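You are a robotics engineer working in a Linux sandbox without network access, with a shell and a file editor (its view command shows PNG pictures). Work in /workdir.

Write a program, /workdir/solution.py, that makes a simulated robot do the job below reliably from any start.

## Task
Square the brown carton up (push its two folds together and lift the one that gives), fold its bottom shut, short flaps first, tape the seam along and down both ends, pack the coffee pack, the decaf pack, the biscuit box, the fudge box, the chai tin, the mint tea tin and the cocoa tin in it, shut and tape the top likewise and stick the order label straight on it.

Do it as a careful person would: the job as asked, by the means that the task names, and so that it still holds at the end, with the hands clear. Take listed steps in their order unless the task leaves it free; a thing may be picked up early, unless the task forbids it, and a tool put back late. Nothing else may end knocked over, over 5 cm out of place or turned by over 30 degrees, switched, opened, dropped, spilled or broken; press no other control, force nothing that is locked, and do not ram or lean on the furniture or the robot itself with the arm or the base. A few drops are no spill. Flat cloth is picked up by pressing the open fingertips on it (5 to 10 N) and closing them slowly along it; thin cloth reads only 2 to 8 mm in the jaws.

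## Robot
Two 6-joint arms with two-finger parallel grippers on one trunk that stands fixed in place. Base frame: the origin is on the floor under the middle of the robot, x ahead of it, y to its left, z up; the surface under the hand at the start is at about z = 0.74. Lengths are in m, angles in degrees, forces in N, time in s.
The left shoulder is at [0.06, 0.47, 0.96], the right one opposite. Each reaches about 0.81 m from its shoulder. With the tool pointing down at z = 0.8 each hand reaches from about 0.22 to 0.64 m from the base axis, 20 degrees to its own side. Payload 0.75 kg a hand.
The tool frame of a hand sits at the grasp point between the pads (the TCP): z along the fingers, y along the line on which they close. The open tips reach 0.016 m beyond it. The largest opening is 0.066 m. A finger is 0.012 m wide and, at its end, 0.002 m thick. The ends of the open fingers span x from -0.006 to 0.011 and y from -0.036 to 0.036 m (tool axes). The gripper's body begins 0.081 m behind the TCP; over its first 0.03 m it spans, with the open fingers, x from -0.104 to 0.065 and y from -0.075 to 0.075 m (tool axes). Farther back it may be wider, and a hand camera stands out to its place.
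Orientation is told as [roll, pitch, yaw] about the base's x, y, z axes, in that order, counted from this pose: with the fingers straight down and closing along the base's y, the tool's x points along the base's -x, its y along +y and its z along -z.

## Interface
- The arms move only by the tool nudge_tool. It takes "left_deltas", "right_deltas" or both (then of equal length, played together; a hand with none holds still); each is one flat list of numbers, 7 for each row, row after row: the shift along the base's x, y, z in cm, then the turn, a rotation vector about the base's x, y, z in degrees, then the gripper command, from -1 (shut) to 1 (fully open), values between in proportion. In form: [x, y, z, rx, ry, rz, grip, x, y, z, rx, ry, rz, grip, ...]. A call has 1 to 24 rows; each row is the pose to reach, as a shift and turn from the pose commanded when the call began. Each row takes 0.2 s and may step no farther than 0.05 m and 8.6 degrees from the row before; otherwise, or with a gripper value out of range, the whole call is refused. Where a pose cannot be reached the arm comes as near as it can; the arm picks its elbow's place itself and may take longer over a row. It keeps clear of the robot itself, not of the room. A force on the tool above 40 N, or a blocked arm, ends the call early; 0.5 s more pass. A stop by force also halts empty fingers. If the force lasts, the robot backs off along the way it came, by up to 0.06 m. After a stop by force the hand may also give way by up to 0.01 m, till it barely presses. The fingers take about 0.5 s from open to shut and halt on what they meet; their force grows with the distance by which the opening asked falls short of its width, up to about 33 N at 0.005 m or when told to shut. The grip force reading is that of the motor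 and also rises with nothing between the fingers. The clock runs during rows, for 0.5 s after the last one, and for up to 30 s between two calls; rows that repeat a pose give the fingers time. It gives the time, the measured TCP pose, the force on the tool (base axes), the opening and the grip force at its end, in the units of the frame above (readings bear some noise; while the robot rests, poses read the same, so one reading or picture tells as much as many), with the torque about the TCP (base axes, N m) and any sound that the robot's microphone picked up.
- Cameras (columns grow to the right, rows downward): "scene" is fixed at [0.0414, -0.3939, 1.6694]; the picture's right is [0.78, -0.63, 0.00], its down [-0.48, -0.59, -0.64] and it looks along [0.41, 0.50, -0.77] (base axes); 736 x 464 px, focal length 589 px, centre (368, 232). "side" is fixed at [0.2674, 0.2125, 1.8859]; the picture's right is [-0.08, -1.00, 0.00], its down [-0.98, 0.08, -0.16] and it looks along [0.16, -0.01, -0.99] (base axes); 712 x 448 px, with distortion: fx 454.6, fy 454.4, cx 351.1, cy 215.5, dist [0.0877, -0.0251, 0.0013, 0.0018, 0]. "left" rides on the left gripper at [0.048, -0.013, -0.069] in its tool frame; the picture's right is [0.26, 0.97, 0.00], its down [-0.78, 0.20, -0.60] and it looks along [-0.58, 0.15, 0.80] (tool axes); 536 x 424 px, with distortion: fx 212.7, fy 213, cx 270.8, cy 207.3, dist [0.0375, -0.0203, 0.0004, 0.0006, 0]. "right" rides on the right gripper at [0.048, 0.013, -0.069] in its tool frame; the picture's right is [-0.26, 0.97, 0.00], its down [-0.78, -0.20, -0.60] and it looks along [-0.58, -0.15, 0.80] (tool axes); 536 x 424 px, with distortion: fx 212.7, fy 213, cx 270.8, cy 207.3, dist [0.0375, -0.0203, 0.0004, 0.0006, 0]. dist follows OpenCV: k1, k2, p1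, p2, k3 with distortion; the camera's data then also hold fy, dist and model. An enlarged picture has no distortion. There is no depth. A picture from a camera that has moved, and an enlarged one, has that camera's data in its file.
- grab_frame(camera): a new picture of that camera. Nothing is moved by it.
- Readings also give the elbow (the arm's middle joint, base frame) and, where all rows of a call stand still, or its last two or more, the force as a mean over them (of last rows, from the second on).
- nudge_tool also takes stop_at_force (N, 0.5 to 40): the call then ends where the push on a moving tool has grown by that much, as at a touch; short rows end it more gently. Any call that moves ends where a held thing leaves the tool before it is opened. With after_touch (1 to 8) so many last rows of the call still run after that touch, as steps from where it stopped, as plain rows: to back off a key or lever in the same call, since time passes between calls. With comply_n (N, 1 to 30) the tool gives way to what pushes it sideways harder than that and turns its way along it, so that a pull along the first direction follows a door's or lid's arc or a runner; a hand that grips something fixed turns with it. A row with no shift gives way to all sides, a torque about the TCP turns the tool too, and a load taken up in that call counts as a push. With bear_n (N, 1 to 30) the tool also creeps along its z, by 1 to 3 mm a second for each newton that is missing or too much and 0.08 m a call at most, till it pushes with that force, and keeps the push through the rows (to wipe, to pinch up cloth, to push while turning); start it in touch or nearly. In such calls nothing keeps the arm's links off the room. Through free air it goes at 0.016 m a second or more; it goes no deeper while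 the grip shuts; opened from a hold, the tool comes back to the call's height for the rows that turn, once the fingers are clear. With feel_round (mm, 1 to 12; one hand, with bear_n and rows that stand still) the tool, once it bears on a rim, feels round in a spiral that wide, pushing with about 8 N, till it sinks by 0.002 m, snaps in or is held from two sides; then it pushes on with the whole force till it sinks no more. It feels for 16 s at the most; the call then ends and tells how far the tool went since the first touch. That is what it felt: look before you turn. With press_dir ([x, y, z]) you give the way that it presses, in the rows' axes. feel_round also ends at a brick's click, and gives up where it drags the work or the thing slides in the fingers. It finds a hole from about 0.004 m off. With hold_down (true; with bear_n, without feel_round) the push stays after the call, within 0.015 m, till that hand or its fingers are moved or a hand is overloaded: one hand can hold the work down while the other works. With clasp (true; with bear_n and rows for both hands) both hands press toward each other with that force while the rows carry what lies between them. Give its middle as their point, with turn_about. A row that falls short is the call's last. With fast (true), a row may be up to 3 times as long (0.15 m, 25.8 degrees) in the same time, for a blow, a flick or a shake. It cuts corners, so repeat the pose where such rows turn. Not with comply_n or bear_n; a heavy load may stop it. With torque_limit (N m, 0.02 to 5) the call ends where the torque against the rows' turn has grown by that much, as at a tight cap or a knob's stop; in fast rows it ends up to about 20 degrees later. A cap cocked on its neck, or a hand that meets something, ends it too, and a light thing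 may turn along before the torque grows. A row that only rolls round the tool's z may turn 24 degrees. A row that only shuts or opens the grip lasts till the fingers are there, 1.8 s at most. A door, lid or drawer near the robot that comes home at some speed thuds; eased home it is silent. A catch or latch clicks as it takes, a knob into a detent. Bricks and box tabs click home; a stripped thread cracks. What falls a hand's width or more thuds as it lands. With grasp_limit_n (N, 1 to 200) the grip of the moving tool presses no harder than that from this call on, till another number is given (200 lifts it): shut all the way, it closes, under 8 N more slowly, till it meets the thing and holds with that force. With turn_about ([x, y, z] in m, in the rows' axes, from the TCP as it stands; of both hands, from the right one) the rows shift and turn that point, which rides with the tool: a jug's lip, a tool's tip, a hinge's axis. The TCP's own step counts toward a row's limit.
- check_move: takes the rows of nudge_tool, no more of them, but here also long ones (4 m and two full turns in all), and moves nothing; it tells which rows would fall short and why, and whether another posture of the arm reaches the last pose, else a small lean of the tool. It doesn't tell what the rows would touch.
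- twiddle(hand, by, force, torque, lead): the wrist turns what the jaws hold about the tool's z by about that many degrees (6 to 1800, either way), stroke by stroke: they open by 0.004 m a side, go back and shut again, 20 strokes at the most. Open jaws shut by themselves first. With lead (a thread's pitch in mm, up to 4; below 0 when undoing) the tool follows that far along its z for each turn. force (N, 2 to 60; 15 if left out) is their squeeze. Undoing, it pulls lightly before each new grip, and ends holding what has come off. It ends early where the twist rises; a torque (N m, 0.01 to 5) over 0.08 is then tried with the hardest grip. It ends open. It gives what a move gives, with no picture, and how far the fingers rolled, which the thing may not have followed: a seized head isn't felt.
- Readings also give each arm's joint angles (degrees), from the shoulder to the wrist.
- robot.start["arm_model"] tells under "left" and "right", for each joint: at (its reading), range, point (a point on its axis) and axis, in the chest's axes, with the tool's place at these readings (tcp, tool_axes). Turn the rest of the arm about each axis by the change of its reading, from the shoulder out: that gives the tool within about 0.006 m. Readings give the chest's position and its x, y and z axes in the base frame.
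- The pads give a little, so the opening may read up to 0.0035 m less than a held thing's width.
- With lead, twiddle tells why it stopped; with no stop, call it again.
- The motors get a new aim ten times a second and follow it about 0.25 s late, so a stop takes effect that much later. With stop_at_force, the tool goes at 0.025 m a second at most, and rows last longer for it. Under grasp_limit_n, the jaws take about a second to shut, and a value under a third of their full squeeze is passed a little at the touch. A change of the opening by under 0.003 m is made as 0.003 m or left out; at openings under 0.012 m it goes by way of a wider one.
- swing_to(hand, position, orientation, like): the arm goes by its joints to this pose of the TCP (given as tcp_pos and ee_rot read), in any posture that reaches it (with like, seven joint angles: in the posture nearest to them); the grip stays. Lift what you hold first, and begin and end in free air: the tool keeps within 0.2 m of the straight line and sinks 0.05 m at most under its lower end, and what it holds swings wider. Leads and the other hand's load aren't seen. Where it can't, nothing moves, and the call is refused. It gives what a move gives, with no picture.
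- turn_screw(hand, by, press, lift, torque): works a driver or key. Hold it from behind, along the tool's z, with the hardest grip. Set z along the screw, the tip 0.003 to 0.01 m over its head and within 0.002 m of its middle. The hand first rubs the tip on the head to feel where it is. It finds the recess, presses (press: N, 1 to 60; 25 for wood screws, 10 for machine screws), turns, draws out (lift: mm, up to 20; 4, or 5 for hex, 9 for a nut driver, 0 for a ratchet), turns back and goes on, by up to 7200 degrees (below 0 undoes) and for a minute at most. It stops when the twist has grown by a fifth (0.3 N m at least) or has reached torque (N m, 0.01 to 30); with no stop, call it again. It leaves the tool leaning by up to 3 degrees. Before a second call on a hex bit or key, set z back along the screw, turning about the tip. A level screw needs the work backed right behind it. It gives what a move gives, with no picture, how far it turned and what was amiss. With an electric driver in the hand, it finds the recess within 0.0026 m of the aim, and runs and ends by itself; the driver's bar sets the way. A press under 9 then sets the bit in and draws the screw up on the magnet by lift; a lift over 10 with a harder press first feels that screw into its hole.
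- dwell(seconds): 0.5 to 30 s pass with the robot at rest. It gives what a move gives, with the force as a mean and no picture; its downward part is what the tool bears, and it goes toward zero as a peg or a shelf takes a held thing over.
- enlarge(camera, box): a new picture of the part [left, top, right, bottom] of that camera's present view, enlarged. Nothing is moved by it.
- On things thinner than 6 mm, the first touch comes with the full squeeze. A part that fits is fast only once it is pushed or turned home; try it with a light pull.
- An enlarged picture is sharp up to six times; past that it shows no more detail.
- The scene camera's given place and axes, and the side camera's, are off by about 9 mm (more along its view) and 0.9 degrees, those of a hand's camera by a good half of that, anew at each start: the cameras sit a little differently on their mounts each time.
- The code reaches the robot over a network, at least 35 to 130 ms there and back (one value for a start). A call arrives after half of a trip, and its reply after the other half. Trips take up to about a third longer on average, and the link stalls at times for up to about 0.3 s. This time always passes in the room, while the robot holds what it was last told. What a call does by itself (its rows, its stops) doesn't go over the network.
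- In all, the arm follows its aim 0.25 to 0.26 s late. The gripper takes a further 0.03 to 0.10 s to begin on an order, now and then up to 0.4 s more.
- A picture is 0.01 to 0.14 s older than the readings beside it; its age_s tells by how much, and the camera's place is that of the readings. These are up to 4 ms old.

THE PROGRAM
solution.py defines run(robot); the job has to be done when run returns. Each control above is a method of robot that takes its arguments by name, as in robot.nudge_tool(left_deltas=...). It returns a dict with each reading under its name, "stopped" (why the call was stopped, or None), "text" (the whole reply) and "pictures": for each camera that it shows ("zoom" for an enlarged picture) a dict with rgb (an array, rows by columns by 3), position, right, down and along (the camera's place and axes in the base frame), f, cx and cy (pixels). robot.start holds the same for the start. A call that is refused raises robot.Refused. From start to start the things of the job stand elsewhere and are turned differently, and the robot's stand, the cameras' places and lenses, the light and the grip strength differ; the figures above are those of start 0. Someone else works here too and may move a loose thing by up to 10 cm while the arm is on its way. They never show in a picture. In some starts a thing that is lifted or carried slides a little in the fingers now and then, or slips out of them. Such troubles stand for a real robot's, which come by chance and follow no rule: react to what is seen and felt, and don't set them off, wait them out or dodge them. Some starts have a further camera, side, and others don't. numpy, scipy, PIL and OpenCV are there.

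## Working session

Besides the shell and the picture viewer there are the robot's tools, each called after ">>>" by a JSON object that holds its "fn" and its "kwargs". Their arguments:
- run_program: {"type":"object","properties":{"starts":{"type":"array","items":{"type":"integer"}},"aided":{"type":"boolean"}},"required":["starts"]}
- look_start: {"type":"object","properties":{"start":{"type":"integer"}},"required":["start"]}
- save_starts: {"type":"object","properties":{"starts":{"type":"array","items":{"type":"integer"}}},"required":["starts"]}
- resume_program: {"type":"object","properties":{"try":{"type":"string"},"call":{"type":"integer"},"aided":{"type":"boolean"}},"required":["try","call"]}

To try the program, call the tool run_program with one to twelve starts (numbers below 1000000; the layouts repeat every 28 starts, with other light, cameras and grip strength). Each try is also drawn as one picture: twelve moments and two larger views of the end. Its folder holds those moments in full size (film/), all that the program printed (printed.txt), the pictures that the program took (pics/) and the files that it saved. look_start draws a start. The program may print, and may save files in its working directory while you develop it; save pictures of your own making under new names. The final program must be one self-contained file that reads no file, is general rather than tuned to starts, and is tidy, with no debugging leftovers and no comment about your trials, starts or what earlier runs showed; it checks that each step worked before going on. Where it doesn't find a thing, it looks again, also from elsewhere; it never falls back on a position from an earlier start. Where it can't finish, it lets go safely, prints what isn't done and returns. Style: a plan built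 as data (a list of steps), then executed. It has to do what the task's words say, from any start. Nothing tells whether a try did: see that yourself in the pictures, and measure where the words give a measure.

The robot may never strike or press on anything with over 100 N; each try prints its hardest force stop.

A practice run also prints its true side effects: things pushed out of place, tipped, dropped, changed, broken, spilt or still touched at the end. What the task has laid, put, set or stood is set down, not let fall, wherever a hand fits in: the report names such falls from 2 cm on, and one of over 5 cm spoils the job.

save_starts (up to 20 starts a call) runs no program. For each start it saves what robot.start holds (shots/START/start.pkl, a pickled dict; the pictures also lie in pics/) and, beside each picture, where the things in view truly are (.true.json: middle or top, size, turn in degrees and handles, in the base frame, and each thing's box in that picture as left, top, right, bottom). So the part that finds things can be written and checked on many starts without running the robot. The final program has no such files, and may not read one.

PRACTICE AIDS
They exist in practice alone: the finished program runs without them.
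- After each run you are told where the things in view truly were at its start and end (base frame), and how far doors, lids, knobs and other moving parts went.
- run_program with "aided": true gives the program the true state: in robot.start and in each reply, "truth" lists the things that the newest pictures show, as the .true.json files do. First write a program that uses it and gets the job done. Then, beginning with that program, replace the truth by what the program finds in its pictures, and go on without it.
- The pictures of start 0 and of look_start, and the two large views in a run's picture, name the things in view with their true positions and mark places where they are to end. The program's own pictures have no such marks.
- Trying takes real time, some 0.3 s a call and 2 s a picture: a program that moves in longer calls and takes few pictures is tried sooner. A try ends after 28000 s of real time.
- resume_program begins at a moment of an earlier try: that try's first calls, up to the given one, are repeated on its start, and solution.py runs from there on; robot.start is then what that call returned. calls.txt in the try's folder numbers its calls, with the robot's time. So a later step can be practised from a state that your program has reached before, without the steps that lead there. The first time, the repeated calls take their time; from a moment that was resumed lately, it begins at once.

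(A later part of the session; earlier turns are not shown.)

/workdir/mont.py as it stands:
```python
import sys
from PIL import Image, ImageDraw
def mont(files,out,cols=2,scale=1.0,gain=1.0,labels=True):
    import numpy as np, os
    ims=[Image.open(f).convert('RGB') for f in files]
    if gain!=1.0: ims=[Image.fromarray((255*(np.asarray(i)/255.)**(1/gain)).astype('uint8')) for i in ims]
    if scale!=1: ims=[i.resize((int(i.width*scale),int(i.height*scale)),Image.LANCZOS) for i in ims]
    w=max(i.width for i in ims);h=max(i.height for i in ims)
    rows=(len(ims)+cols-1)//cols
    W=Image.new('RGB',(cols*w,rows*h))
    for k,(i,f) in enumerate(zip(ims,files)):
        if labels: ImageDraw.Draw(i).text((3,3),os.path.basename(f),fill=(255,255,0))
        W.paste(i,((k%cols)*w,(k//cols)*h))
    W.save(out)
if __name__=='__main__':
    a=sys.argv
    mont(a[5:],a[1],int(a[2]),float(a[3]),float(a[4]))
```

```bash
cd /workdir; grep -n "def " runs/109*/solution.py | tail -30; sed -n '/^def run/,$p' runs/109*/solution.py; cat runs/109*/log.txt | cut -c1-220; grep -n -A8 "def gun_grip\|def gun_at\|def take_gun\|def put_gun\|^ROLLER" runs/109*/solution.py | cut -c1-260
```

```text
961:def take_gun(rig,G,W=5.5):
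967:def gun(rig,cam=None):
971:def put_gun(rig,G):
976:def flip(rig,B,N=6,a=0.012,b=-0.036):
978:    def hand(arm,x,z,roll,out=0):
985:    def go(*way,N=N,speed=0.1,**o):
997:def grasps(size,loose=False):
1007:def hand_fit(T,pose):
1010:def way_in(arm,T,slot,size,g):
1028:def plan_pack(rig,T,name,P,size,arms):
1040:def plan_fetch(rig,P,size,arms):
1048:def move_box(rig,B,E,lift=0.02,load=0):
1058:def park(rig,a): rig.travel(a,Pose(vec(0.3,a.side*0.38-0.08,1.0),DOWN))
1059:def item(rig,name):
1063:def opening(w): return float(np.clip(w/0.033-1,-1,1))
1064:def pick(rig,arm,at,size,g):
1069:def pack(rig,name,T):
1082:def known(rig,names):
1087:def fetch(rig,name,to):
1094:def short2(rig,B,most=122,hold=8,N=6):
1096:    def hand(a,th,out=0.0035):
1105:    def fold(ths,N=N,**o): rig.follow({a:[hand(a,t)[0] for t in ths] for a in rig.arms},loads={a:[-N*min(1,t/100)*hand(a,t)[1] for t in ths] for a in rig.arms},speed=0.08,touching=rig.arms,**o); st(rig,str(ths[-1])); boxframe(rig,'scene')
1110:def trap(rig,B,roll=20,most=70):
1114:    def hand(th,out=0,g=1):
1130:def est(arm):
1138:def gunkit(rig,T):
1140:    def info(tag,name=None,size=0.2):
1143:    def roll(way,speed=0.06,D=16,**o):
1150:def experiment(robot):
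1163:    def step(x,z,p,n,N,name=None):
def run(robot):
    try: experiment(robot)
    except Quit: pass
_take = Rig.take
def _take2(self, reply):
    extra = [l for l in reply['text'].split('\n') if not l.startswith(('time:', 'left_', 'right_', 'chest')) and 'joints allow' not in l and 'stops so far' not in l]
    if extra: print('  >> t=%.1f' % reply.get('time', -1), ' / '.join(extra)[:200])
    r=_take(self, reply)
    if r and not getattr(self,'lax',False):
        st(self,'STOP'); snap(self,'scene','a9'); ang(self,None); raise Quit()
    return r
Rig.take = _take2
def ang(rig, cam='right'):
    if cam: rig.look(cam)
    T=truth(rig); c=T.get('brown carton')
    print('    box', c and (c['centre'], c['yaw'], c['tilt']), ' '.join(sorted('%s=%.1f'%(k.replace('brown carton ','').replace(' bottom flap','B').replace(' top flap','T').replace(' wall','W'),t['now']) for k,t in T.items() if 'now' in t)))
def hz(rig, cam, name, at, half):
    v=rig.look(cam); c=v.project(at)[0]
    return snap(rig,cam,name,[max(0,c[0]-half*1.25),max(0,c[1]-half),min(536,c[0]+half*1.25),min(424,c[1]+half)])
def tip(p, d, closing):
    d = unit(d); return Pose(np.array(p) - 0.016 * d, tool_axes(d, closing))
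def lean(tilt, toward):
    """finger direction: tilted from straight down toward a heading"""
    return heading(toward)*math.sin(math.radians(tilt))-Z*math.cos(math.radians(tilt))
def finger(p, d, closing, off):
    R=tool_axes(d, closing); return Pose(np.array(p)-R@vec(0.0025,off,0.016),R)
def frame(rig):
    t=truth(rig)['brown carton']; return Pose(vec(t['centre'][0],t['centre'][1],0.74),rot(Z,t['yaw']+90))
def cal(rig):
    import glob
    key=np.array(rig.robot.start['pictures']['scene']['position']) if 'scene' in rig.robot.start.get('pictures',{}) and 'START' not in globals() else None
    for f in glob.glob('/workdir/cal/*.pkl'):
        d=pickle.load(open(f,'rb'))
        if (f.endswith('/%d.pkl'%START) if key is None else norm(key-d['key'])<1e-6):
            for a in rig.arms:
                c=d[a.name]; a.offsets,a.lens,a.grey,a.clear,a.tips=c['offsets'],Pose(c['lp'],from_turn(c['lr'])),c['grey'],c['clear'],c['tips']
                a.read(rig.reply); a.aim=a.pose
            return
    raise Exception('no cal')
_read = Arm.read; READS=[]
def _read2(self, reply):
    _read(self, reply)
    if hasattr(self,'sent'):
        READS.append((self.name,self.joints,self.told.p,self.told.R,self.sent.p,self.sent.R,self.force,self.torque,reply.get('stopped'))); pickle.dump(READS,open('reads.pkl','wb'))
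Arm.read=_read2
def boxframe(rig, cam=None, show=True):
    """true box frame: x long (left wall +), y (back wall +), z bottom->top"""
    from scipy.optimize import least_squares
    if cam: rig.look(cam)
    T={k.replace('brown carton ',''):t for k,t in truth(rig).items() if 'pivot' in t}
    phi=[t['now'] if k!='back wall' else 180-t['now'] for k,t in T.items() if 'wall' in k]
    def model(phi):
        c,s=math.cos(math.radians(phi)),math.sin(math.radians(phi)); u=vec(-c,s,0); n=vec(s,c,0); m={}
        for e,sg in (('bottom',-1),('top',1)):
            m['front %s flap'%e]=(-0.085*u+vec(0,-0.00175,0.051*sg),-sg*X); m['back %s flap'%e]=(0.085*u+vec(0,0.00175,0.051*sg),sg*X)
            m['right %s flap'%e]=(-0.12*X-0.00175*n+0.047*sg*Z,sg*u); m['left %s flap'%e]=(0.12*X+0.00175*n+0.047*sg*Z,-sg*u)
        m['right wall']=(-0.12*X-0.085*u,-Z); m['back wall']=(-0.12*X+0.085*u,-Z); m['left wall']=(0.12*X+0.085*u,-Z)
        return m
    def res(x):
        P=Pose(x[:3],from_turn(x[3:6])); m=model(x[6])
        return np.concatenate([np.r_[P@m[k][0]-t['pivot'],0.05*(P.R@m[k][1]-t['axis'])] for k,t in T.items()]+[[(x[6]-p)*0.01 for p in phi],[(x[6]-90)*1e-5]])
    if not T: print('    no box'); return None
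    best=min((least_squares(res,np.r_[0.45,0,0.85,r,90]) for r in ([70,70,70],[0,0,0],[170,0,0],[0,170,0],[0,0,170],[120,120,0])),key=lambda r:r.cost)
    x=best.x; B=Pose(x[:3],from_turn(x[3:6])); rig.phi=x[6]
    if show: print('    B%s hd%.1f up%s phi%.1f res%.1f'%(ints(1000*B.p),math.degrees(math.atan2(B.R[1,0],B.R[0,0])),ints(100*B.R[:,2]),x[6],1000*np.abs(best.fun).max()),' '.join(sorted('%s=%d'%(k.replace(' bottom flap','B').replace(' top flap','T'),round(t['now'])) for k,t in T.items() if 'flap' in k)))
    return B
def jp(arm, poses, q=None):
    q=arm.postures(poses[0])[0][0] if q is None else q; Q=[]
    for p in poses: q=arm.posture(p,q); Q.append(q)
    Q=np.array(Q); print('  jp',arm.name,ints(Q[0]),ints(Q[-1]),'min',ints(Q.min(0)),'max',ints(Q.max(0)),'slack %.0f'%min(arm.slack(p) for p in poses))
FIXED=[(Pose(vec(0.5,0,0.64)),(1.2,2.4,0.2)),(Pose(vec(0,0,0.7)),(0.30,1.2,0.28)),(Pose(vec(0.86,0.1,0.85)),(0.2,0.7,0.25))]
def world(rig):
    """obstacles from the truth; rig.box = (pose,size) of the carton"""
    if not hasattr(rig,'known'): rig.known={}
    for k,t in truth(rig).items():
        if 'size' in t and 'centre' in t and 'carton' not in k: rig.known[k]=(Pose(t['centre'],rot(Z,t['yaw'])),t['size'])
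    rig.obstacles=lambda: FIXED+list(rig.known.values())+([rig.box] if getattr(rig,'box',None) else [])
def back(pose,d): return pose.shifted(-d*pose.R[:,2])
import os
_play=Rig.play
def _play2(self,*a,**k):
    r=_play(self,*a,**k)
    d={x.name:dict(q=x.joints,aim=(x.aim.p,x.aim.R),sent=(x.sent.p,x.sent.R),sag=x.sag,sense=x.sense,load=x.load,grip=x.grip,carried=(x.carried,x.weight,x.centre,x.contact)) for x in self.arms}
    d['keep']=KEEP
    pickle.dump(d,open('/workdir/states/%s_%07.1f.pkl'%(os.getpid(),self.reply['time']),'wb'))
    return r
Rig.play=_play2; KEEP={}
def restore(rig):
    import glob
    t=rig.robot.start['time']; best=None
    for f in sorted(glob.glob('/workdir/states/*.pkl'),key=os.path.getmtime):
        if -0.2<t-float(f.split('_')[-1][:-4])<12:
            d=pickle.load(open(f,'rb')); e=sum(np.abs(d[a.name]['q']-a.joints).sum() for a in rig.arms)+0.02*(t-float(f.split('_')[-1][:-4]))
            if best is None or e<=best[0]: best=(e,d)
    if best is None or best[0]>3: print('no state',best and best[0]); return
    for a in rig.arms:
        s=best[1][a.name]; a.aim,a.sent,a.sag,a.sense,a.load,a.grip,c=Pose(*s['aim']),Pose(*s['sent']),s['sag'],s['sense'],s['load'],s['grip'],s['carried']
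        if isinstance(c,tuple): a.carry(*c)
    KEEP.update(best[1]['keep'])
def begin(robot):
    rig=Rig(robot); cal(rig); restore(rig); rig.look('scene'); world(rig); return rig,rig.left,rig.right


def topframe(B,near=90):
    h=math.degrees(math.atan2(B.R[1,0],B.R[0,0])); h=near+wrap(h-near,180)
    return Pose(B.p+0.051*Z,rot(Z,h))
def pinch_long(P,out=0,skew=30):
    d=vec(math.sin(math.radians(skew)),0,math.cos(math.radians(skew)))
    return P@Pose(vec(-0.025,0.08675,-0.051-0.086+0.012)-out*d,tool_axes(d,-Y))
def on_flap(T,hinge,outward,th,r,along=0,out=0.0035):
    c,n=math.cos(math.radians(th)),math.sin(math.radians(th))
    normal=outward*c+Z*n
    return T@(hinge+r*(Z*c-outward*n)+out*normal+along*np.cross(outward,Z)), T.R@normal
def stand_up(rig):
    L,R=rig.arms
    B=boxframe(rig,'scene'); rig.box=(B,(0.25,0.18,0.275))
    E=Pose(vec(0.39,-0.05,0.877),np.column_stack([Y,X,-Z]))
    def P(t):
        P=B.toward(E,t); P.p[2]=TABLE+np.abs(P.R[2])@vec(0.1235,0.0885,0.137)+0.025; return P
    rig.travel(R,pinch_long(B,0.07),pinch_long(B,0.04),grip=0.3); rig.settle(R)
    rig.move(R,pinch_long(B),speed=0.08); rig.push(R,R.aim,grip=-1,hold=3); st(rig,'pinched','r')
    path=[pinch_long(P(u)) for u in np.arange(0,17)/16]; jp(R,path)
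    rig.push(R,*path,speed=0.12,spin=30); st(rig,'up','r'); boxframe(rig,'scene')
    rig.push(R,pinch_long(E)); st(rig,'down','r')
    rig.push(R,R.aim,grip=0.3,hold=2); rig.move(R,back(R.aim,0.07)); B=boxframe(rig,'scene')
    return B
def short_flaps(rig,B,most=150,hold=8,N=7):
    L,R=rig.arms; T=topframe(B)
    def hand(a,th,out=0.0035):
        s=a.side; p,n=on_flap(T,vec(s*0.12175,-0.042,-0.004),s*X,th,0.055,0,out)
        d=T.R@vec(-s*math.tan(math.radians(45*(1-th/150))),-math.tan(math.radians(25)),-1)
        return finger(p,d,T.R@X,0),n
    for a in rig.arms:
        print(np.round(hand(a,90)[0].R[:,0],2)); jp(a,[hand(a,t)[0] for t in range(0,most+1,10)])
    for a in (R,L): rig.travel(a,hand(a,0,0.035)[0],hand(a,0,0.012)[0],grip=-1)
    rig.settle(L,R)
    def fold(ths,N=N,**o): rig.follow({a:[hand(a,t)[0] for t in ths] for a in rig.arms},loads={a:[-N*min(1,t/30)*hand(a,t)[1] for t in ths] for a in rig.arms},speed=0.08,touching=rig.arms,**o); st(rig,str(ths[-1])); boxframe(rig,'scene')
    fold([0,10,20,30,40]); fold([50,60,70,80,90]); fold([100,110,120]); fold([130,140,most]); zoom(rig,'scene','a2',B.p+0.03*Z,0.5)
    rig.take(rig.robot.dwell(seconds=hold)); st(rig,'held')
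    fold([135,120,105],3); fold([90,75],0)
    rig.follow({a:[a.aim.shifted(0.14*Z+a.side*0.05*Y)] for a in rig.arms})
def yaw_box(rig,B,to,at):
    L,R=rig.arms
    T=topframe(B); h=math.degrees(math.atan2(T.R[1,0],T.R[0,0]))
    E=T.turned(Z,to-h); E.p=vec(*at,T.p[2])
    path=[T.toward(E,t).shifted(0.02*Z) for t in np.linspace(0,1,6)]
    grasp=lambda P,out,g: P@Pose(vec(0,0.08675,0.074+out),tool_axes(-Z,Y*g))
    g=max((1,-1),key=lambda g: min(R.slack(grasp(P,0,g)) for P in path))
    rig.travel(R,grasp(T,0.07,g),grasp(T,0.04,g),grip=0.3); rig.settle(R)
    rig.move(R,grasp(T,0,g),speed=0.08); rig.push(R,R.aim,grip=-1,hold=3); st(rig,'pinched','r')
    rig.push(R,*[grasp(P,0,g) for P in path+[E]],speed=0.1,spin=40); st(rig,'turned','r')
    rig.push(R,R.aim,grip=0.3,hold=2); rig.move(R,back(R.aim,0.07)); B=boxframe(rig,'scene'); rig.box=(B,(0.25,0.18,0.275))
    return B
def hd(P): return math.degrees(math.atan2(P.R[1,0],P.R[0,0]))
def long_flaps(rig,B,N=7,x0=-0.06,rest=0):
    L,R=rig.arms
    T=topframe(B,0); h=hd(T); own=lambda a,t: max(t,min(t,15)+rest) if a is L else t
    def hand(a,th,out=0.0035):
        s=a.side; p,n=on_flap(T,vec(x0+(0.033 if s>0 else 0.01),s*0.08675,0),s*Y,th,np.interp(th,[0,45],[0.076,0.064]),0,out)
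        if s>0: return finger(p,lean(45,h-90),-heading(h),-0.033),n
        return finger(p,lean(52,h+90),-heading(h),0),n
    for a in rig.arms: print(np.round(hand(a,0)[0].R[:,0],2)); jp(a,[hand(a,t)[0] for t in range(0,91,10)])
    for a,g in ((R,-1),(L,1)): rig.travel(a,hand(a,own(a,0),0.035)[0],hand(a,own(a,0),0.012)[0],grip=g)
    rig.settle(L,R)
    ths=range(0,91,10)
    rig.follow({a:[hand(a,own(a,t))[0] for t in ths] for a in rig.arms},loads={a:[-N*min(1,0.2+t/20)*hand(a,own(a,t))[1] for t in ths] for a in rig.arms},speed=0.06,touching=rig.arms); st(rig,'folded'); boxframe(rig,'scene')
    P=L.aim; pivot=P@vec(0.0025,-0.033,0.016)
    way=[P.turned(T.R[:,1],7,pivot).turned(Z,t,pivot) for t in (0,13,26,38)]+[P.turned(Z,38,pivot)]; jp(L,way)
    rig.push(L,*way,load=[-N*Z]*4+[-2.2*N*Z],spin=25); st(rig,'pivoted'); B=boxframe(rig,'scene'); zoom(rig,'scene','a0',B.p+0.03*Z,0.4)
    rig.move(R,R.aim.shifted(0.015*Z),back(R.aim,0.12).shifted(0.03*Z)); st(rig,'let go'); return boxframe(rig,'scene')
def find_gun(rig):
    L,R=rig.arms; gun=tape_gun(); views=[]
    for p in (vec(0.46,-0.5,0.93),vec(0.52,-0.42,0.9)):
        rig.travel(R,Pose(p,rot(Y,-15)@DOWN),grip=1); views.append(rig.look('right'))
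    place,fit=search(views,gun,((0.35,-0.6),(0.6,-0.25))); gun.stand(*place); n=refine(views,gun); print('gun',gun.place,fit,n)
    G=gun.pose.shifted(0.029*Z); KEEP['G']=(G.p,G.R); return G
ROLLER=vec(0.1415,-0.0505,0)
def gun_grip(lam=45,u=-0.052,out=0):
    d=vec(math.sin(math.radians(lam)),0,-math.cos(math.radians(lam)))
    return Pose(vec(u,-0.017,0)-out*d,tool_axes(d,Y*SG))
def gun_at(T,x,z,pitch):
    """gun pose with the roller's centre at (x,0,z) in the top frame"""
    Rm=rot(Y,pitch)@rot(X,90)
    return T@Pose(vec(x,0,z)-Rm@ROLLER,Rm)
SG=-1
GUN_BALLS=np.array([[u,-0.017,0,0.02] for u in (-0.14,-0.11,-0.08)]+[[0.036,0.0085,0,0.06],[0.095,-0.025,0,0.035],[0.138,-0.044,0,0.032]])
def take_gun(rig,G,W=5.5):
    L,R=rig.arms; g=gun_grip()
    rig.travel(R,(G@g).shifted(0.05*Z),grip=0.6); rig.settle(R); rig.move(R,G@g,speed=0.08); st(rig,'at gun','r')
    rig.push(R,R.aim,grip=-1,hold=4,grasp_limit_n=200); st(rig,'gripped','r'); gun(rig,'right')
    R.carry(np.column_stack([g.inv()@GUN_BALLS[:,:3],GUN_BALLS[:,3]]),W,g.inv()@vec(0.025,-0.005,0),g.inv()@ROLLER)
    rig.push(R,R.aim.shifted(0.08*Z),speed=0.1); st(rig,'lifted','r'); gun(rig,'right')
def gun(rig,cam=None):
    if cam: rig.look(cam)
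    t=truth(rig).get('red tape gun'); P=rig.right.pose@gun_grip().inv()
    if t: print('      gun',ints(1000*np.array(t['centre'])),t['yaw'],t.get('tilt'),'model',ints(1000*P.p),ints(Rotation.from_matrix(P.R).as_euler('xyz',degrees=True)))
def put_gun(rig,G):
    L,R=rig.arms; g=gun_grip()
    rig.travel(R,(G@g).shifted(0.06*Z),speed=0.15,spin=30); rig.move(R,(G@g).shifted(0.012*Z)); rig.settle(R); st(rig,'above','r')
    rig.push(R,G@g,load=-5*Z); st(rig,'down','r'); R.carry(); R.load=np.zeros(3)
    rig.push(R,R.aim,grip=0.6,hold=2); rig.move(R,R.aim.shifted(0.07*Z)); gun(rig,'right'); st(rig,'up','r')
def flip(rig,B,N=6,a=0.012,b=-0.036):
    L,R=rig.arms; T=topframe(B,0).shifted(-0.051*Z); h=hd(T); Ty=T.R[:,1]
    def hand(arm,x,z,roll,out=0):
        s=arm.side; p=T@vec(x,s*(0.0885+out),0); p[2]=TABLE+z; d=lean(81,h-90*s)
        return finger(p,d,rot(d,roll*s)@(-s*heading(h)),0)
    z0=0.137+b; z1=0.0545-b
    for arm in rig.arms: jp(arm,[hand(arm,*w) for w in ((a,z0,55),(a,0.21,55),(a,0.21,120),(a+0.03,0.21,170),(a-0.03,z1,170))])
    for arm in rig.arms: rig.travel(arm,hand(arm,a,z0+0.02,55,0.04),hand(arm,a,z0,55,0.012),grip=-1)
    rig.settle(L,R)
    def go(*way,N=N,speed=0.1,**o):
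        rig.follow({arm:[hand(arm,*w) for w in way] for arm in rig.arms},loads={arm:-arm.side*N*Ty for arm in rig.arms},touching=rig.arms,speed=speed,**o); st(rig,str(way[-1]))
< truncated lines 243-314 >
def item(rig,name):
    t=truth(rig).get(name) or ITEMS[name]; ITEMS[name]=t
    return Pose(vec(*t['centre'][:2],TABLE),rot(Z,t['yaw'])),t['size']
ITEMS={}
def opening(w): return float(np.clip(w/0.033-1,-1,1))
def pick(rig,arm,at,size,g):
    rig.travel(arm,back(at,0.05).shifted(0.02*Z),back(at,0.03).shifted(0.005*Z),grip=opening(size[1]+0.016)); rig.settle(arm)
    rig.move(arm,at,speed=0.08); f=arm.force; rig.push(arm,at,grip=-1,hold=4,grasp_limit_n=12); st(rig,'gripped',arm.name[0])
    arm.carry(np.array([[*(g.inv()@vec(u*(size[0]-size[1])/2,0,size[2]/2)),0.03] for u in (-1,0,1)]),0.8,g.inv()@vec(0,0,size[2]/2))
    rig.move(arm,back(at,0.05).shifted(0.02*Z),speed=0.1); st(rig,'lifted',arm.name[0])
def pack(rig,name,T):
    P,size=item(rig,name); rig.known.pop(name,None)
    o=plan_pack(rig,T,name,P,size,rig.arms)
    if not o: print(name,'NO PLAN'); return
    _,arm,g,(_,way,room,slack),free,_=o; print(name,arm.name,'g',ints(1000*g.p),ints(100*g.R[:,2]),'room %.0f free %.0f slack %.0f'%(1000*room,1000*free,slack))
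    pick(rig,arm,P@g,size,g)
    rig.travel(arm,way[0]); rig.move(arm,way[1].shifted(0.015*Z),speed=0.12); rig.settle(arm); st(rig,'mid',arm.name[0])
    rig.push(arm,way[2],speed=0.08); st(rig,'low',arm.name[0]); snap(rig,'side','a%d'%list(SLOTS).index(name),[230,90,430,230]) if False else None
    rig.push(arm,way[2],grip=opening(size[1]+0.008),hold=2); arm.carry()
    rig.push(arm,way[1],way[0],speed=0.12)
    B=boxframe(rig,arm.name); t=truth(rig).get(name); Image.fromarray(rig.shot['pictures'][arm.name]['rgb']).save('a%d.png'%list(SLOTS).index(name))
    if t: print('     at',ints(1000*(topframe(B,hd(T)).inv()@vec(*t['centre']))),'yaw %d tilt %d'%(wrap(t['yaw']-hd(T),90),t['tilt']))
    return topframe(B,hd(T))
def known(rig,names):
    t=json.load(open('/workdir/shots/4/pics/000_scene.true.json')); t=t['things'] if isinstance(t,dict) else t
    for k in SLOTS:
        rig.known.pop(k,None)
        if k in names: ITEMS[k]=next(x for x in t if x['name']==k); rig.known[k]=(Pose(ITEMS[k]['centre'],rot(Z,ITEMS[k]['yaw'])),ITEMS[k]['size'])
def fetch(rig,name,to):
    P,size=item(rig,name); rig.known.pop(name,None); f=plan_fetch(rig,P,size,rig.arms); print('fetch',name,f and (f[0],f[1].name))
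    cost,arm,g=f; pick(rig,arm,P@g,size,g)
    g0=g
    rig.travel(arm,(to@g0).shifted(0.05*Z)); rig.settle(arm); rig.push(arm,to@g0); rig.push(arm,arm.aim,grip=1,hold=2); arm.carry(); rig.move(arm,back(arm.aim,0.06).shifted(0.03*Z)); rig.look(arm.name); print(truth(rig).get(name))


def short2(rig,B,most=122,hold=8,N=6):
    L,R=rig.arms; T=topframe(B,-70)
    def hand(a,th,out=0.0035):
        s=-a.side
        p,n=on_flap(T,vec(s*0.12175,0.042,-0.004),s*X,th,0.055,0,out)
        d=T.R@vec(-s*math.tan(math.radians(np.interp(th,[0,130],[32,8]))),math.tan(math.radians(25)),-1)
        return finger(p,d,-T.R@X,0),n
    for a in rig.arms:
        print(np.round(hand(a,90)[0].R[:,0],2)); jp(a,[hand(a,t)[0] for t in range(0,most+1,10)])
    for a in (R,L): rig.travel(a,hand(a,0,0.025)[0],hand(a,0,0.012)[0],grip=-1,grasp_limit_n=200)
    rig.settle(L,R)
    def fold(ths,N=N,**o): rig.follow({a:[hand(a,t)[0] for t in ths] for a in rig.arms},loads={a:[-N*min(1,t/100)*hand(a,t)[1] for t in ths] for a in rig.arms},speed=0.08,touching=rig.arms,**o); st(rig,str(ths[-1])); boxframe(rig,'scene')
    fold([0,10,20,30,40]); fold([50,60,70,80,90]); fold([100,110,most]); zoom(rig,'scene','a2',B.p+0.03*Z,0.5)
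    rig.take(rig.robot.dwell(seconds=hold)); st(rig,'held')
    fold([105,90],3); fold([75,60],0)
    rig.follow({a:[a.aim.shifted(0.1*Z)] for a in rig.arms}); return boxframe(rig,'scene')
def trap(rig,B,roll=20,most=70):
    L,R=rig.arms; T=topframe(B,-70); h=hd(T)
    Rm=rot(Y,-roll)@tool_axes(lean(12,90),-X)
    W=T@Pose(vec(0.052,0.015,-0.008)-Rm@vec(0.0025,-0.034,0.016),Rm); print(np.round(W.R[:,0],2)); jp(L,[W,W.shifted(0.1*Z)])
    def hand(th,out=0,g=1):
        P=back(finger(vec(0.097,0.08675,0.055),lean(45,180),Y*g,0),out)
        return T@P.turned(X,th,vec(0,0.08675,0))
    for g in (1,-1): jp(R,[hand(t,0,g) for t in (0,20,40,most)]); print(np.round(hand(0,0,g).R[:,0],2))
    g=1 if hand(0,0,1).R[2,0]>0 else -1
    rig.travel(L,W.shifted(0.14*Z),W.shifted(0.06*Z),grip=1)
    rig.travel(R,hand(0,0.07,g),hand(0,0.05,g),grip=0.0); rig.settle(L,R); rig.move(R,hand(0,0,g),speed=0.08); rig.push(R,R.aim,grip=-1,hold=3); st(rig,'pinched'); boxframe(rig,'scene')
    rig.push(L,W,load=-3*Z); st(rig,'wedge'); boxframe(rig,'scene')
    for ths in ([10,20],[30,45]):
        rig.push(R,*[hand(t,0,g) for t in ths],load=-4*Z,spin=25); st(rig,str(ths[-1])); boxframe(rig,'scene')
    zoom(rig,'scene','a4',T.p,0.4)
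    rig.push(L,W.shifted(0.14*Z),speed=0.1); boxframe(rig,'scene'); rig.move(L,L.aim.shifted(0.1*Y))
    rig.push(R,*[hand(t,0,g) for t in (55,most)],load=-4*Z,spin=25); st(rig,'most'); boxframe(rig,'scene'); zoom(rig,'scene','a5',T.p,0.4); rig.robot.dwell(seconds=4)
    rig.push(R,*[hand(t,0,g) for t in (55,40)],spin=25); rig.push(R,R.aim,grip=0,hold=2); rig.move(R,hand(40,0.07,g)); return boxframe(rig,'scene')


def est(arm):
    q=arm.joints+arm.offsets; tool=arm.chain(q)[2]
    d=[arm.chain(q+step)[2] for step in np.degrees(1e-4)*np.eye(6)]
    Jv=np.array([(t.p-tool.p)/1e-4 for t in d]); Jw=np.array([np.radians(turn_of(t.R@tool.R.T))/1e-4 for t in d])
    Jc=np.array([(t@arm.contact-tool@arm.contact)/1e-4 for t in d]); Jg=np.array([(t@arm.centre-tool@arm.centre)[2]/1e-4 for t in d])
    tau=-(Jv@arm.force+Jw@arm.torque)-Jg*arm.weight
    fr=JOINT_DRAG*JOINT_STIFFNESS; net=tau-fr*arm.sense; w=1/(fr*(0.3+0.7*(1-np.abs(arm.sense))))
    return -np.linalg.lstsq(np.vstack([Jc*w[:,None],np.eye(3)/10]),np.r_[net*w,0,0,0],rcond=None)[0]
def gunkit(rig,T):
    L,R=rig.arms; g=gun_grip(); at=lambda x,z,p,y=0: gun_at(T.shifted(y*T.R[:,1]),x,z,p)@g; Tx=T.R[:,0]
    def info(tag,name=None,size=0.2):
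        P=T.inv()@R.pose@g.inv(); print('  ',tag,'roller',ints(1000*(P@ROLLER)),'tilt %.1f skew %.1f pitch %.0f'%(math.degrees(P.R[2,2]),math.degrees(P.R[0,2]),math.degrees(math.asin(-P.R[2,0]))),'F',ints(T.R.T@est(R)),'o%.1f'%(1000*R.opening))
        if name: zoom(rig,'scene',name,T@(P@ROLLER)+0.01*Z+0.03*Tx,size)
    def roll(way,speed=0.06,D=16,**o):
        f=[T.R@vec(fx,0,fz) for *_,fx,fz in way]
        rig.follow({R:[at(*w[:-2]) for w in way],L:[L.aim]},loads={R:f,L:[-D*Z-0.3*(m@Tx)*Tx for m in f]},touching=rig.arms,speed=speed,spin=25,**o)
    return at,info,roll


START=4
def experiment(robot):
    rig,L,R=begin(robot); known(rig,[])
    B=boxframe(rig,'scene'); rig.box=(B,(0.25,0.18,0.11)); T=topframe(B,0).shifted(0.002*Z); h=hd(T)
    G=Pose(vec(0.413,-0.526,0.769),rot(Z,9.5)); rig.known={k:v for k,v in rig.known.items() if 'gun' not in k}
    rig.lax=True; hold=L.aim
    for _ in range(3):
        take_gun(rig,G)
        if R.opening>0.01: break
        R.carry(); rig.push(L,hold,load=-16*Z); t=truth(rig)['red tape gun']; G=Pose(t['centre'],rot(Z,t['yaw']))
    rig.lax=False
    at,info,roll=gunkit(rig,T); g=gun_grip()
    rig.travel(R,at(0.152,0.04,76),speed=0.15,spin=30); rig.move(R,at(0.148,-0.05,76),speed=0.1); rig.settle(R,within=0.003); info('behind')
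    trim=np.zeros(3); extra=0.0
    def step(x,z,p,n,N,name=None):
        nonlocal trim,extra
        f=-(N+extra)*n if N else 0*n; roll([(x+trim[0],z+trim[2],p,trim[1],f[0],f[2])]); info('%d %d e%.1f'%(1000*x,1000*z,extra),name)
        P=T.inv()@R.pose@g.inv()@ROLLER; e=vec(x,0,z)-P; trim+=0.6*(e-n*(e@n)*(N>0))
        if N: extra+=0.5*(N-(T.R.T@est(R))@n)
    for z in (-0.05,-0.05): step(0.1355,z,76,X,8)
    for z in np.arange(-0.044,-0.005,0.006): step(0.1355,z,np.interp(z,[-0.05,0],[76,70]),X,8)
    step(0.1355,0.018,66,X,4); trim[:]=0; extra=2; step(0.11,0.018,62,Z,0); step(0.108,0.016,60,Z,0); step(0.108,0.012,60,Z,9,'a0')
    for x in np.arange(0.1,0.035,-0.01): step(x,0.012,np.interp(x,[-0.115,0.114],[35,60]),Z,9)
    info('mid','a1')
    hold=finger(T@vec(-0.02,0.062,0),lean(45,h-90),-heading(h),0)
    rig.move(L,L.aim.shifted(0.02*Z),hold.shifted(0.03*Z+0.02*T.R[:,1]),hold.shifted(0.012*Z),speed=0.1)
    rig.push(L,hold,load=-15*Z); boxframe(rig,'scene')
    for x in (0.02,0,-0.02,-0.04,-0.06,-0.08,-0.1,-0.115): step(x,0.012,np.interp(x,[-0.115,0.114],[35,60]),Z,9)
    info('end','a2')
    step(-0.145,0.012,33,Z,4); trim[:]=0; extra=0; step(-0.146,0.004,31,X,0); step(-0.145,-0.008,30,X,0)
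    for z in (-0.008,-0.008,-0.014,-0.02,-0.026,-0.032,-0.038,-0.044): step(-0.1355,z,30,-X,8)
    for p in (38,44,50,54): step(-0.1355,-0.044,p,-X,5)
    rig.move(R,at(-0.16,-0.04,50),at(-0.16,0.05,50)); info('away','a3'); rig.move(R,at(-0.1,0.18,50))


    B(396,-49,792) hd-21.5 up(0,0,100) phi89.1 res0.7 backT=90 frontT=90 leftB=90 leftT=90 rightT=90
at gun t=871.5 | r s(1,-3,-4) p(366,-550,769) e(1,2,0) r0.4 F(-1,1,5) o52.4
gripped t=873.1 | r s(1,-3,-4) p(367,-551,769) e(2,0,0) r0.5 F(-1,1,1) o21.7
      gun (414,-527,769) 9.0 0 model (415,-526,769) (0,0,9)
lifted t=874.8 | r s(1,-3,-4) p(363,-551,850) e(-2,0,1) r0.3 F(0,0,-10) o21.7
      gun (410,-527,851) 9.0 0 model (411,-526,850) (0,0,10)
   behind roller (148,-4,-51) tilt 0.4 skew -0.2 pitch 76 F (2,4,-2) o21.7
   135 -50 e0.0 roller (130,2,-54) tilt 0.3 skew 0.4 pitch 76 F (6,-1,11) o21.8
   135 -50 e0.9 roller (125,-1,-55) tilt 0.8 skew 0.9 pitch 77 F (5,-3,10) o22.2
   135 -44 e2.6 roller (120,-3,-54) tilt 1.5 skew 1.0 pitch 77 F (5,-5,8) o22.7
   135 -38 e4.1 roller (118,2,-41) tilt 1.4 skew 1.6 pitch 76 F (6,-5,8) o22.7
   135 -32 e5.3 roller (118,0,-33) tilt 1.8 skew 2.2 pitch 75 F (7,-4,7) o22.7
   135 -26 e5.8 roller (119,2,-26) tilt 1.7 skew 2.9 pitch 74 F (7,-6,8) o22.7
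   135 -20 e6.0 roller (119,1,-18) tilt 1.6 skew 3.3 pitch 73 F (10,-2,4) o22.7
   135 -14 e5.2 roller (119,-1,-13) tilt 1.9 skew 2.9 pitch 72 F (6,-8,8) o22.7
   135 -8 e6.0 roller (119,-1,-9) tilt 2.0 skew 2.9 pitch 71 F (8,-5,5) o22.7
   135 18 e6.1 roller (78,17,19) tilt 0.2 skew 2.8 pitch 70 F (3,4,0) o21.7
   110 18 e2.0 roller (111,-1,15) tilt 0.8 skew -0.4 pitch 62 F (4,6,-3) o21.7
   108 16 e2.0 roller (108,2,15) tilt 0.5 skew -0.3 pitch 60 F (2,6,-1) o21.7
   108 12 e2.0 roller (109,-1,15) tilt 0.7 skew 0.4 pitch 59 F (1,4,9) o21.7
   100 12 e1.8 roller (106,-4,14) tilt 1.2 skew 0.8 pitch 57 F (3,5,5) o21.7
   90 12 e3.6 roller (96,-5,14) tilt 1.6 skew 0.6 pitch 55 F (1,1,10) o21.7
   80 12 e3.3 roller (80,0,14) tilt 1.4 skew 0.4 pitch 55 F (0,1,9) o21.7
   70 12 e3.1 roller (71,0,14) tilt 1.5 skew 0.3 pitch 53 F (1,1,9) o21.7
   60 12 e3.2 roller (63,0,14) tilt 1.9 skew 0.9 pitch 52 F (1,2,10) o21.7
   50 12 e2.6 roller (49,-1,13) tilt 1.7 skew 0.4 pitch 51 F (0,2,10) o21.7
   40 12 e2.0 roller (38,1,13) tilt 1.7 skew 0.4 pitch 50 F (0,0,9) o21.7
   mid roller (38,1,13) tilt 1.7 skew 0.4 pitch 50 F (0,0,9) o21.7
    B(395,-49,792) hd-21.5 up(0,0,100) phi89.1 res0.7 backT=90 frontB=90 frontT=53 leftB=90 leftT=90 rightT=90
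   20 12 e2.1 roller (24,-2,12) tilt 1.8 skew 0.1 pitch 48 F (2,0,8) o21.7
   0 12 e2.8 roller (-2,0,12) tilt 2.1 skew 0.5 pitch 46 F (1,-2,8) o21.8
   -20 12 e3.3 roller (-21,1,11) tilt 2.1 skew 0.3 pitch 43 F (0,-2,9) o21.8
   -40 12 e3.4 roller (-41,0,11) tilt 2.2 skew 0.4 pitch 41 F (1,-2,8) o21.8
   -60 12 e3.8 roller (-53,-5,9) tilt 2.4 skew -1.0 pitch 39 F (4,-2,5) o22.0
   -80 12 e5.7 roller (-92,0,6) tilt 2.5 skew 0.2 pitch 38 F (1,-2,7) o22.4
   -100 12 e6.6 roller (-101,-1,6) tilt 2.7 skew -0.2 pitch 35 F (3,-2,7) o22.4
   -115 12 e7.6 roller (-115,-1,5) tilt 2.9 skew -0.3 pitch 34 F (3,-2,9) o22.4
   end roller (-115,-1,5) tilt 2.9 skew -0.3 pitch 34 F (3,-2,9) o22.4
   -145 12 e7.5 roller (-155,-1,-7) tilt 1.3 skew -1.5 pitch 34 F (2,-5,1) o21.7
   -146 4 e0.0 roller (-142,1,4) tilt -0.1 skew -0.0 pitch 30 F (-1,2,1) o21.7
   -145 -8 e0.0 roller (-144,0,-1) tilt -0.8 skew -0.2 pitch 29 F (1,1,1) o21.7
   -135 -8 e0.0 roller (-134,5,-1) tilt -1.3 skew 0.3 pitch 28 F (-10,3,3) o21.8
   -135 -8 e-0.8 roller (-134,5,-1) tilt -1.6 skew 0.6 pitch 28 F (-9,4,5) o21.8
   -135 -14 e-1.2 roller (-135,3,-2) tilt -1.4 skew 1.8 pitch 27 F (-8,3,8) o21.8
   -135 -20 e-1.1 roller (-137,3,-7) tilt -0.6 skew 3.2 pitch 25 F (-11,1,12) o21.7
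   -135 -26 e-2.5 roller (-141,2,-15) tilt 0.3 skew 4.2 pitch 24 F (-10,1,14) o21.8
   -135 -32 e-3.6 roller (-145,2,-26) tilt 0.4 skew 4.9 pitch 23 F (-11,1,15) o22.7
   -135 -38 e-5.2 roller (-146,3,-30) tilt 1.0 skew 5.9 pitch 22 F (-10,1,16) o23.4
   -135 -44 e-6.0 roller (-147,5,-35) tilt 1.8 skew 7.1 pitch 21 F (-10,4,18) o24.1
   -135 -44 e-7.0 roller (-154,6,-35) tilt 1.5 skew 9.4 pitch 28 F (-8,3,19) o24.6
   -135 -44 e-8.6 roller (-159,7,-37) tilt 1.1 skew 11.4 pitch 34 F (-8,5,22) o25.4
   -135 -44 e-10.1 roller (-165,7,-37) tilt 0.4 skew 13.2 pitch 40 F (-9,3,28) o26.4
  >> t=939.6 stopped in row 1 (right hand): the arm was blocked; the commanded pose is now the measured one
STOP t=939.6 | l s(4,-3,4) p(406,30,858) e(0,0,0) r0.0 F(-3,3,5) o65.5 | r s(0,-1,4) p(117,38,957) e(0,0,0) r0.0 F(0,0,0) o26.0
    box ([0.365, -0.13, 0.792], 159.0, 90) backT=85.5 backW=90.9 frontB=90.0 frontT=53.4 leftB=89.7 leftT=89.4 leftW=89.1 rightT=89.5 rightW=89.1
951:ROLLER=vec(0.1415,-0.0505,0)
952:def gun_grip(lam=45,u=-0.052,out=0):
953-    d=vec(math.sin(math.radians(lam)),0,-math.cos(math.radians(lam)))
954-    return Pose(vec(u,-0.017,0)-out*d,tool_axes(d,Y*SG))
955:def gun_at(T,x,z,pitch):
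956-    """gun pose with the roller's centre at (x,0,z) in the top frame"""
957-    Rm=rot(Y,pitch)@rot(X,90)
958-    return T@Pose(vec(x,0,z)-Rm@ROLLER,Rm)
959-SG=-1
960-GUN_BALLS=np.array([[u,-0.017,0,0.02] for u in (-0.14,-0.11,-0.08)]+[[0.036,0.0085,0,0.06],[0.095,-0.025,0,0.035],[0.138,-0.044,0,0.032]])
961:def take_gun(rig,G,W=5.5):
962-    L,R=rig.arms; g=gun_grip()
963-    rig.travel(R,(G@g).shifted(0.05*Z),grip=0.6); rig.settle(R); rig.move(R,G@g,speed=0.08); st(rig,'at gun','r')
964-    rig.push(R,R.aim,grip=-1,hold=4,grasp_limit_n=200); st(rig,'gripped','r'); gun(rig,'right')
965-    R.carry(np.column_stack([g.inv()@GUN_BALLS[:,:3],GUN_BALLS[:,3]]),W,g.inv()@vec(0.025,-0.005,0),g.inv()@ROLLER)
966-    rig.push(R,R.aim.shifted(0.08*Z),speed=0.1); st(rig,'lifted','r'); gun(rig,'right')
967-def gun(rig,cam=None):
968-    if cam: rig.look(cam)
969-    t=truth(rig).get('red tape gun'); P=rig.right.pose@gun_grip().inv()
--
971:def put_gun(rig,G):
972-    L,R=rig.arms; g=gun_grip()
973-    rig.travel(R,(G@g).shifted(0.06*Z),speed=0.15,spin=30); rig.move(R,(G@g).shifted(0.012*Z)); rig.settle(R); st(rig,'above','r')
974-    rig.push(R,G@g,load=-5*Z); st(rig,'down','r'); R.carry(); R.load=np.zeros(3)
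975-    rig.push(R,R.aim,grip=0.6,hold=2); rig.move(R,R.aim.shifted(0.07*Z)); gun(rig,'right'); st(rig,'up','r')
976-def flip(rig,B,N=6,a=0.012,b=-0.036):
977-    L,R=rig.arms; T=topframe(B,0).shifted(-0.051*Z); h=hd(T); Ty=T.R[:,1]
978-    def hand(arm,x,z,roll,out=0):
979-        s=arm.side; p=T@vec(x,s*(0.0885+out),0); p[2]=TABLE+z; d=lean(81,h-90*s)
```

View /workdir/v/a.png

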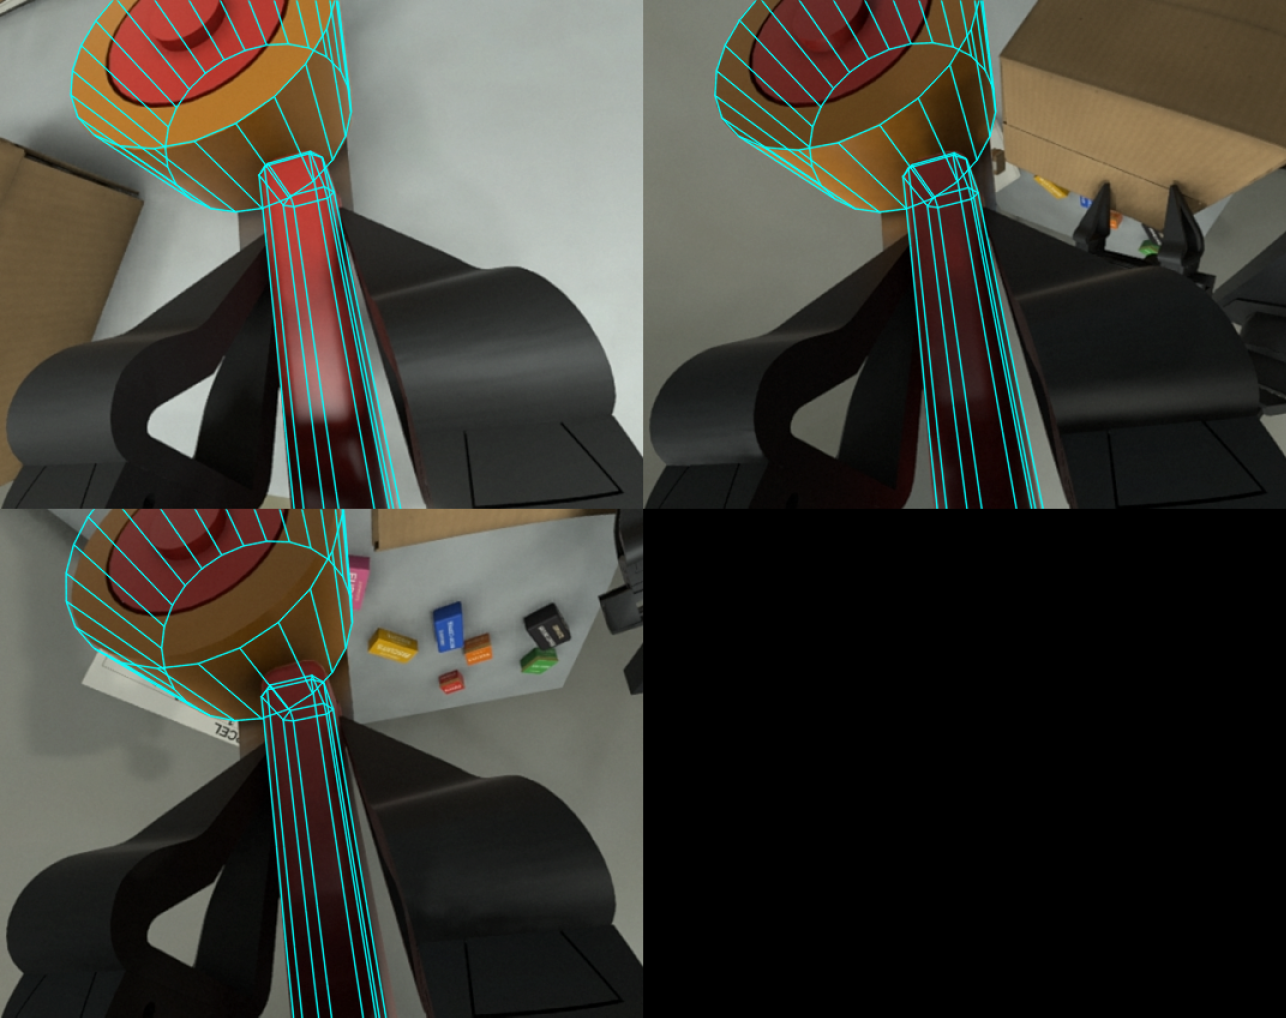

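```bash
cd /workdir; ls runs/114_start0/film runs/114_start0/pics | head -40; tail -12 runs/114_start0/calls.txt | cut -c1-400; cat runs/114_start0/printed.txt | tail
```

```text
runs/114_start0/film:
00_0s.png
01_16s.png
02_31s.png
03_62s.png
04_74s.png
05_91s.png
06_112s.png
07_126s.png
08_143s.png
09_163s.png
10_183s.png
11_200s.png

runs/114_start0/pics:
116_right.json
116_right.png
121_right.json
121_right.png
124_right.json
124_right.png
126_right.json
126_right.png
93 184.3 s nudge_tool
94 184.5 s grab_frame
95 185.8 s nudge_tool
96 186.8 s nudge_tool
97 188.4 s nudge_tool
98 189.8 s nudge_tool
99 189.9 s grab_frame
100 195.3 s nudge_tool
101 195.4 s grab_frame
102 198.3 s nudge_tool
103 198.4 s grab_frame
104 199.7 s nudge_tool
```

View /workdir/runs/114_start0/film.png

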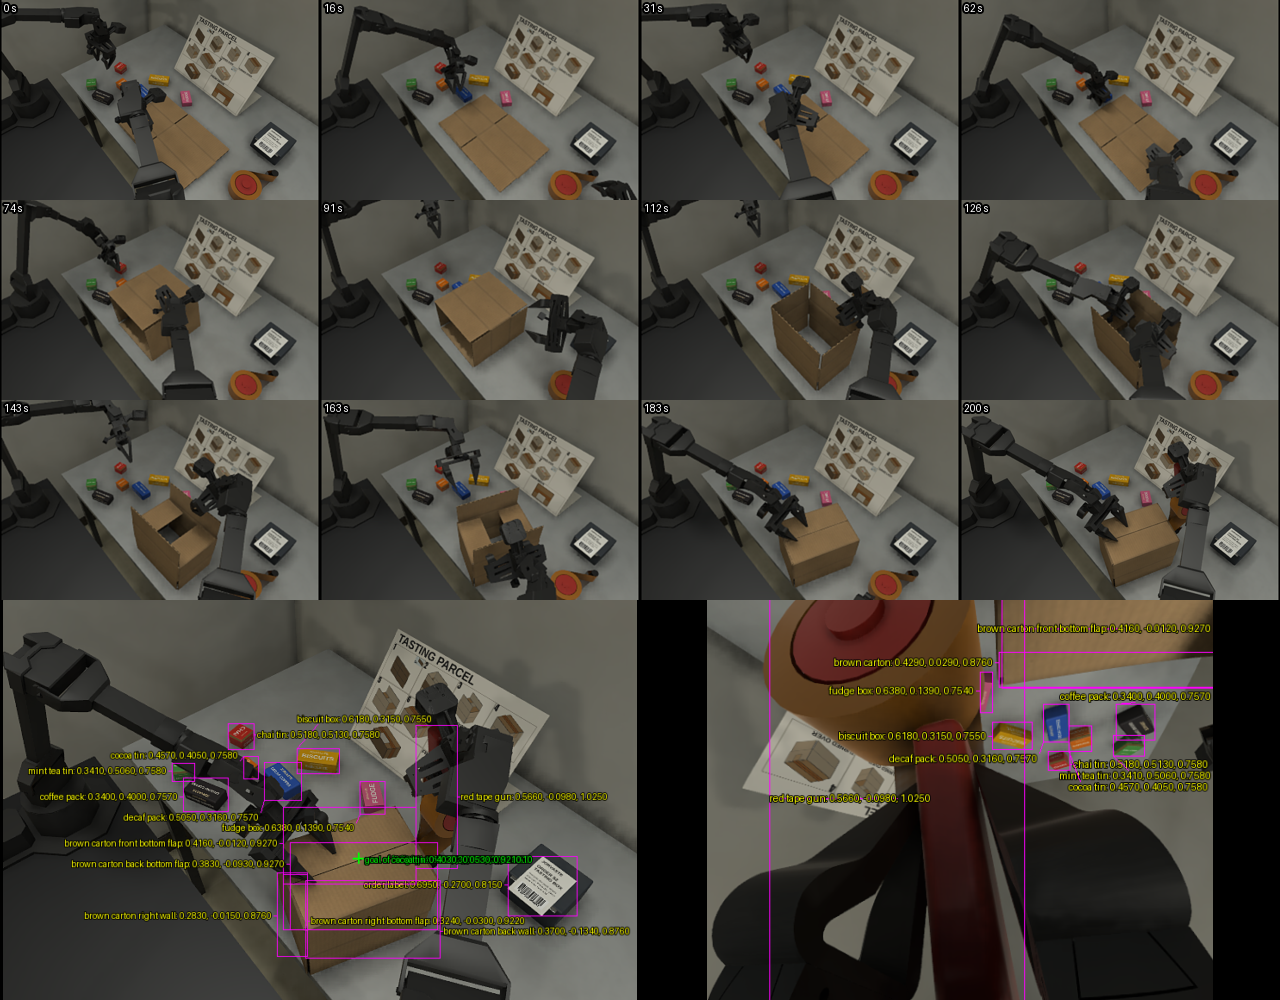

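```bash
cd /workdir; python3 mont.py v/a.png 2 0.85 1.3 runs/109*/a0.png runs/109*/a1.png runs/109*/a2.png runs/109*/a9.png; for r in runs/10[4-8]*; do echo $r; grep -c . $r/log.txt; grep "B(\|box" $r/log.txt | tail -2 | cut -c1-200; done; grep -l "snap" runs/*/log.txt | tr '\n' ' '
```

```text
runs/104_start4
14
    B(396,-49,792) hd-21.6 up(0,0,100) phi89.1 res0.7 backT=90 frontB=90 frontT=90 leftB=90 leftT=90 rightT=90
    box ([0.375, -0.087, 0.792], 135.0, 90) backT=67.5 backW=90.9 frontB=90.0 frontT=65.9 leftB=89.7 leftT=88.7 leftW=89.1 rightT=88.8 rightW=89.1
runs/105_start4
39
    B(396,-49,792) hd-21.6 up(0,0,100) phi89.1 res0.7 backT=90 frontB=90 frontT=90 leftB=90 leftT=90 rightT=90
    B(396,-49,792) hd-21.6 up(0,0,100) phi89.1 res0.7 backT=90 frontB=90 frontT=53 leftB=90 leftT=90 rightT=90
runs/106_start4
23
    B(396,-49,792) hd-21.5 up(0,0,100) phi89.1 res0.6 backT=87 frontB=90 frontT=87 leftB=90 leftT=90 rightT=90
    B(396,-49,792) hd-21.5 up(0,0,100) phi89.1 res0.7 backT=86 frontT=86 leftB=90 leftT=90 rightT=90
runs/107_start4
34
    B(396,-48,792) hd-21.5 up(0,0,100) phi89.1 res0.3 backT=90 frontT=90 leftT=90 rightT=90
runs/108_start4
23
    box ([0.365, -0.14, 0.792], 157.0, 90) backT=90.3 backW=90.8 frontT=90.3 leftB=89.7 leftT=90.0 leftW=89.2 rightT=90.0 rightW=89.2
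    box ([0.365, -0.14, 0.792], 157.0, 90) backT=90.3 backW=90.8 frontT=90.3 leftB=89.7 leftT=90.0 leftW=89.2 rightT=90.0 rightW=89.2
runs/080_start4/log.txt runs/082_start4/log.txt runs/100_start4/log.txt runs/102_start4/log.txt runs/103_start4/log.txt runs/105_start4/log.txt runs/114_start0/log.txt 
```

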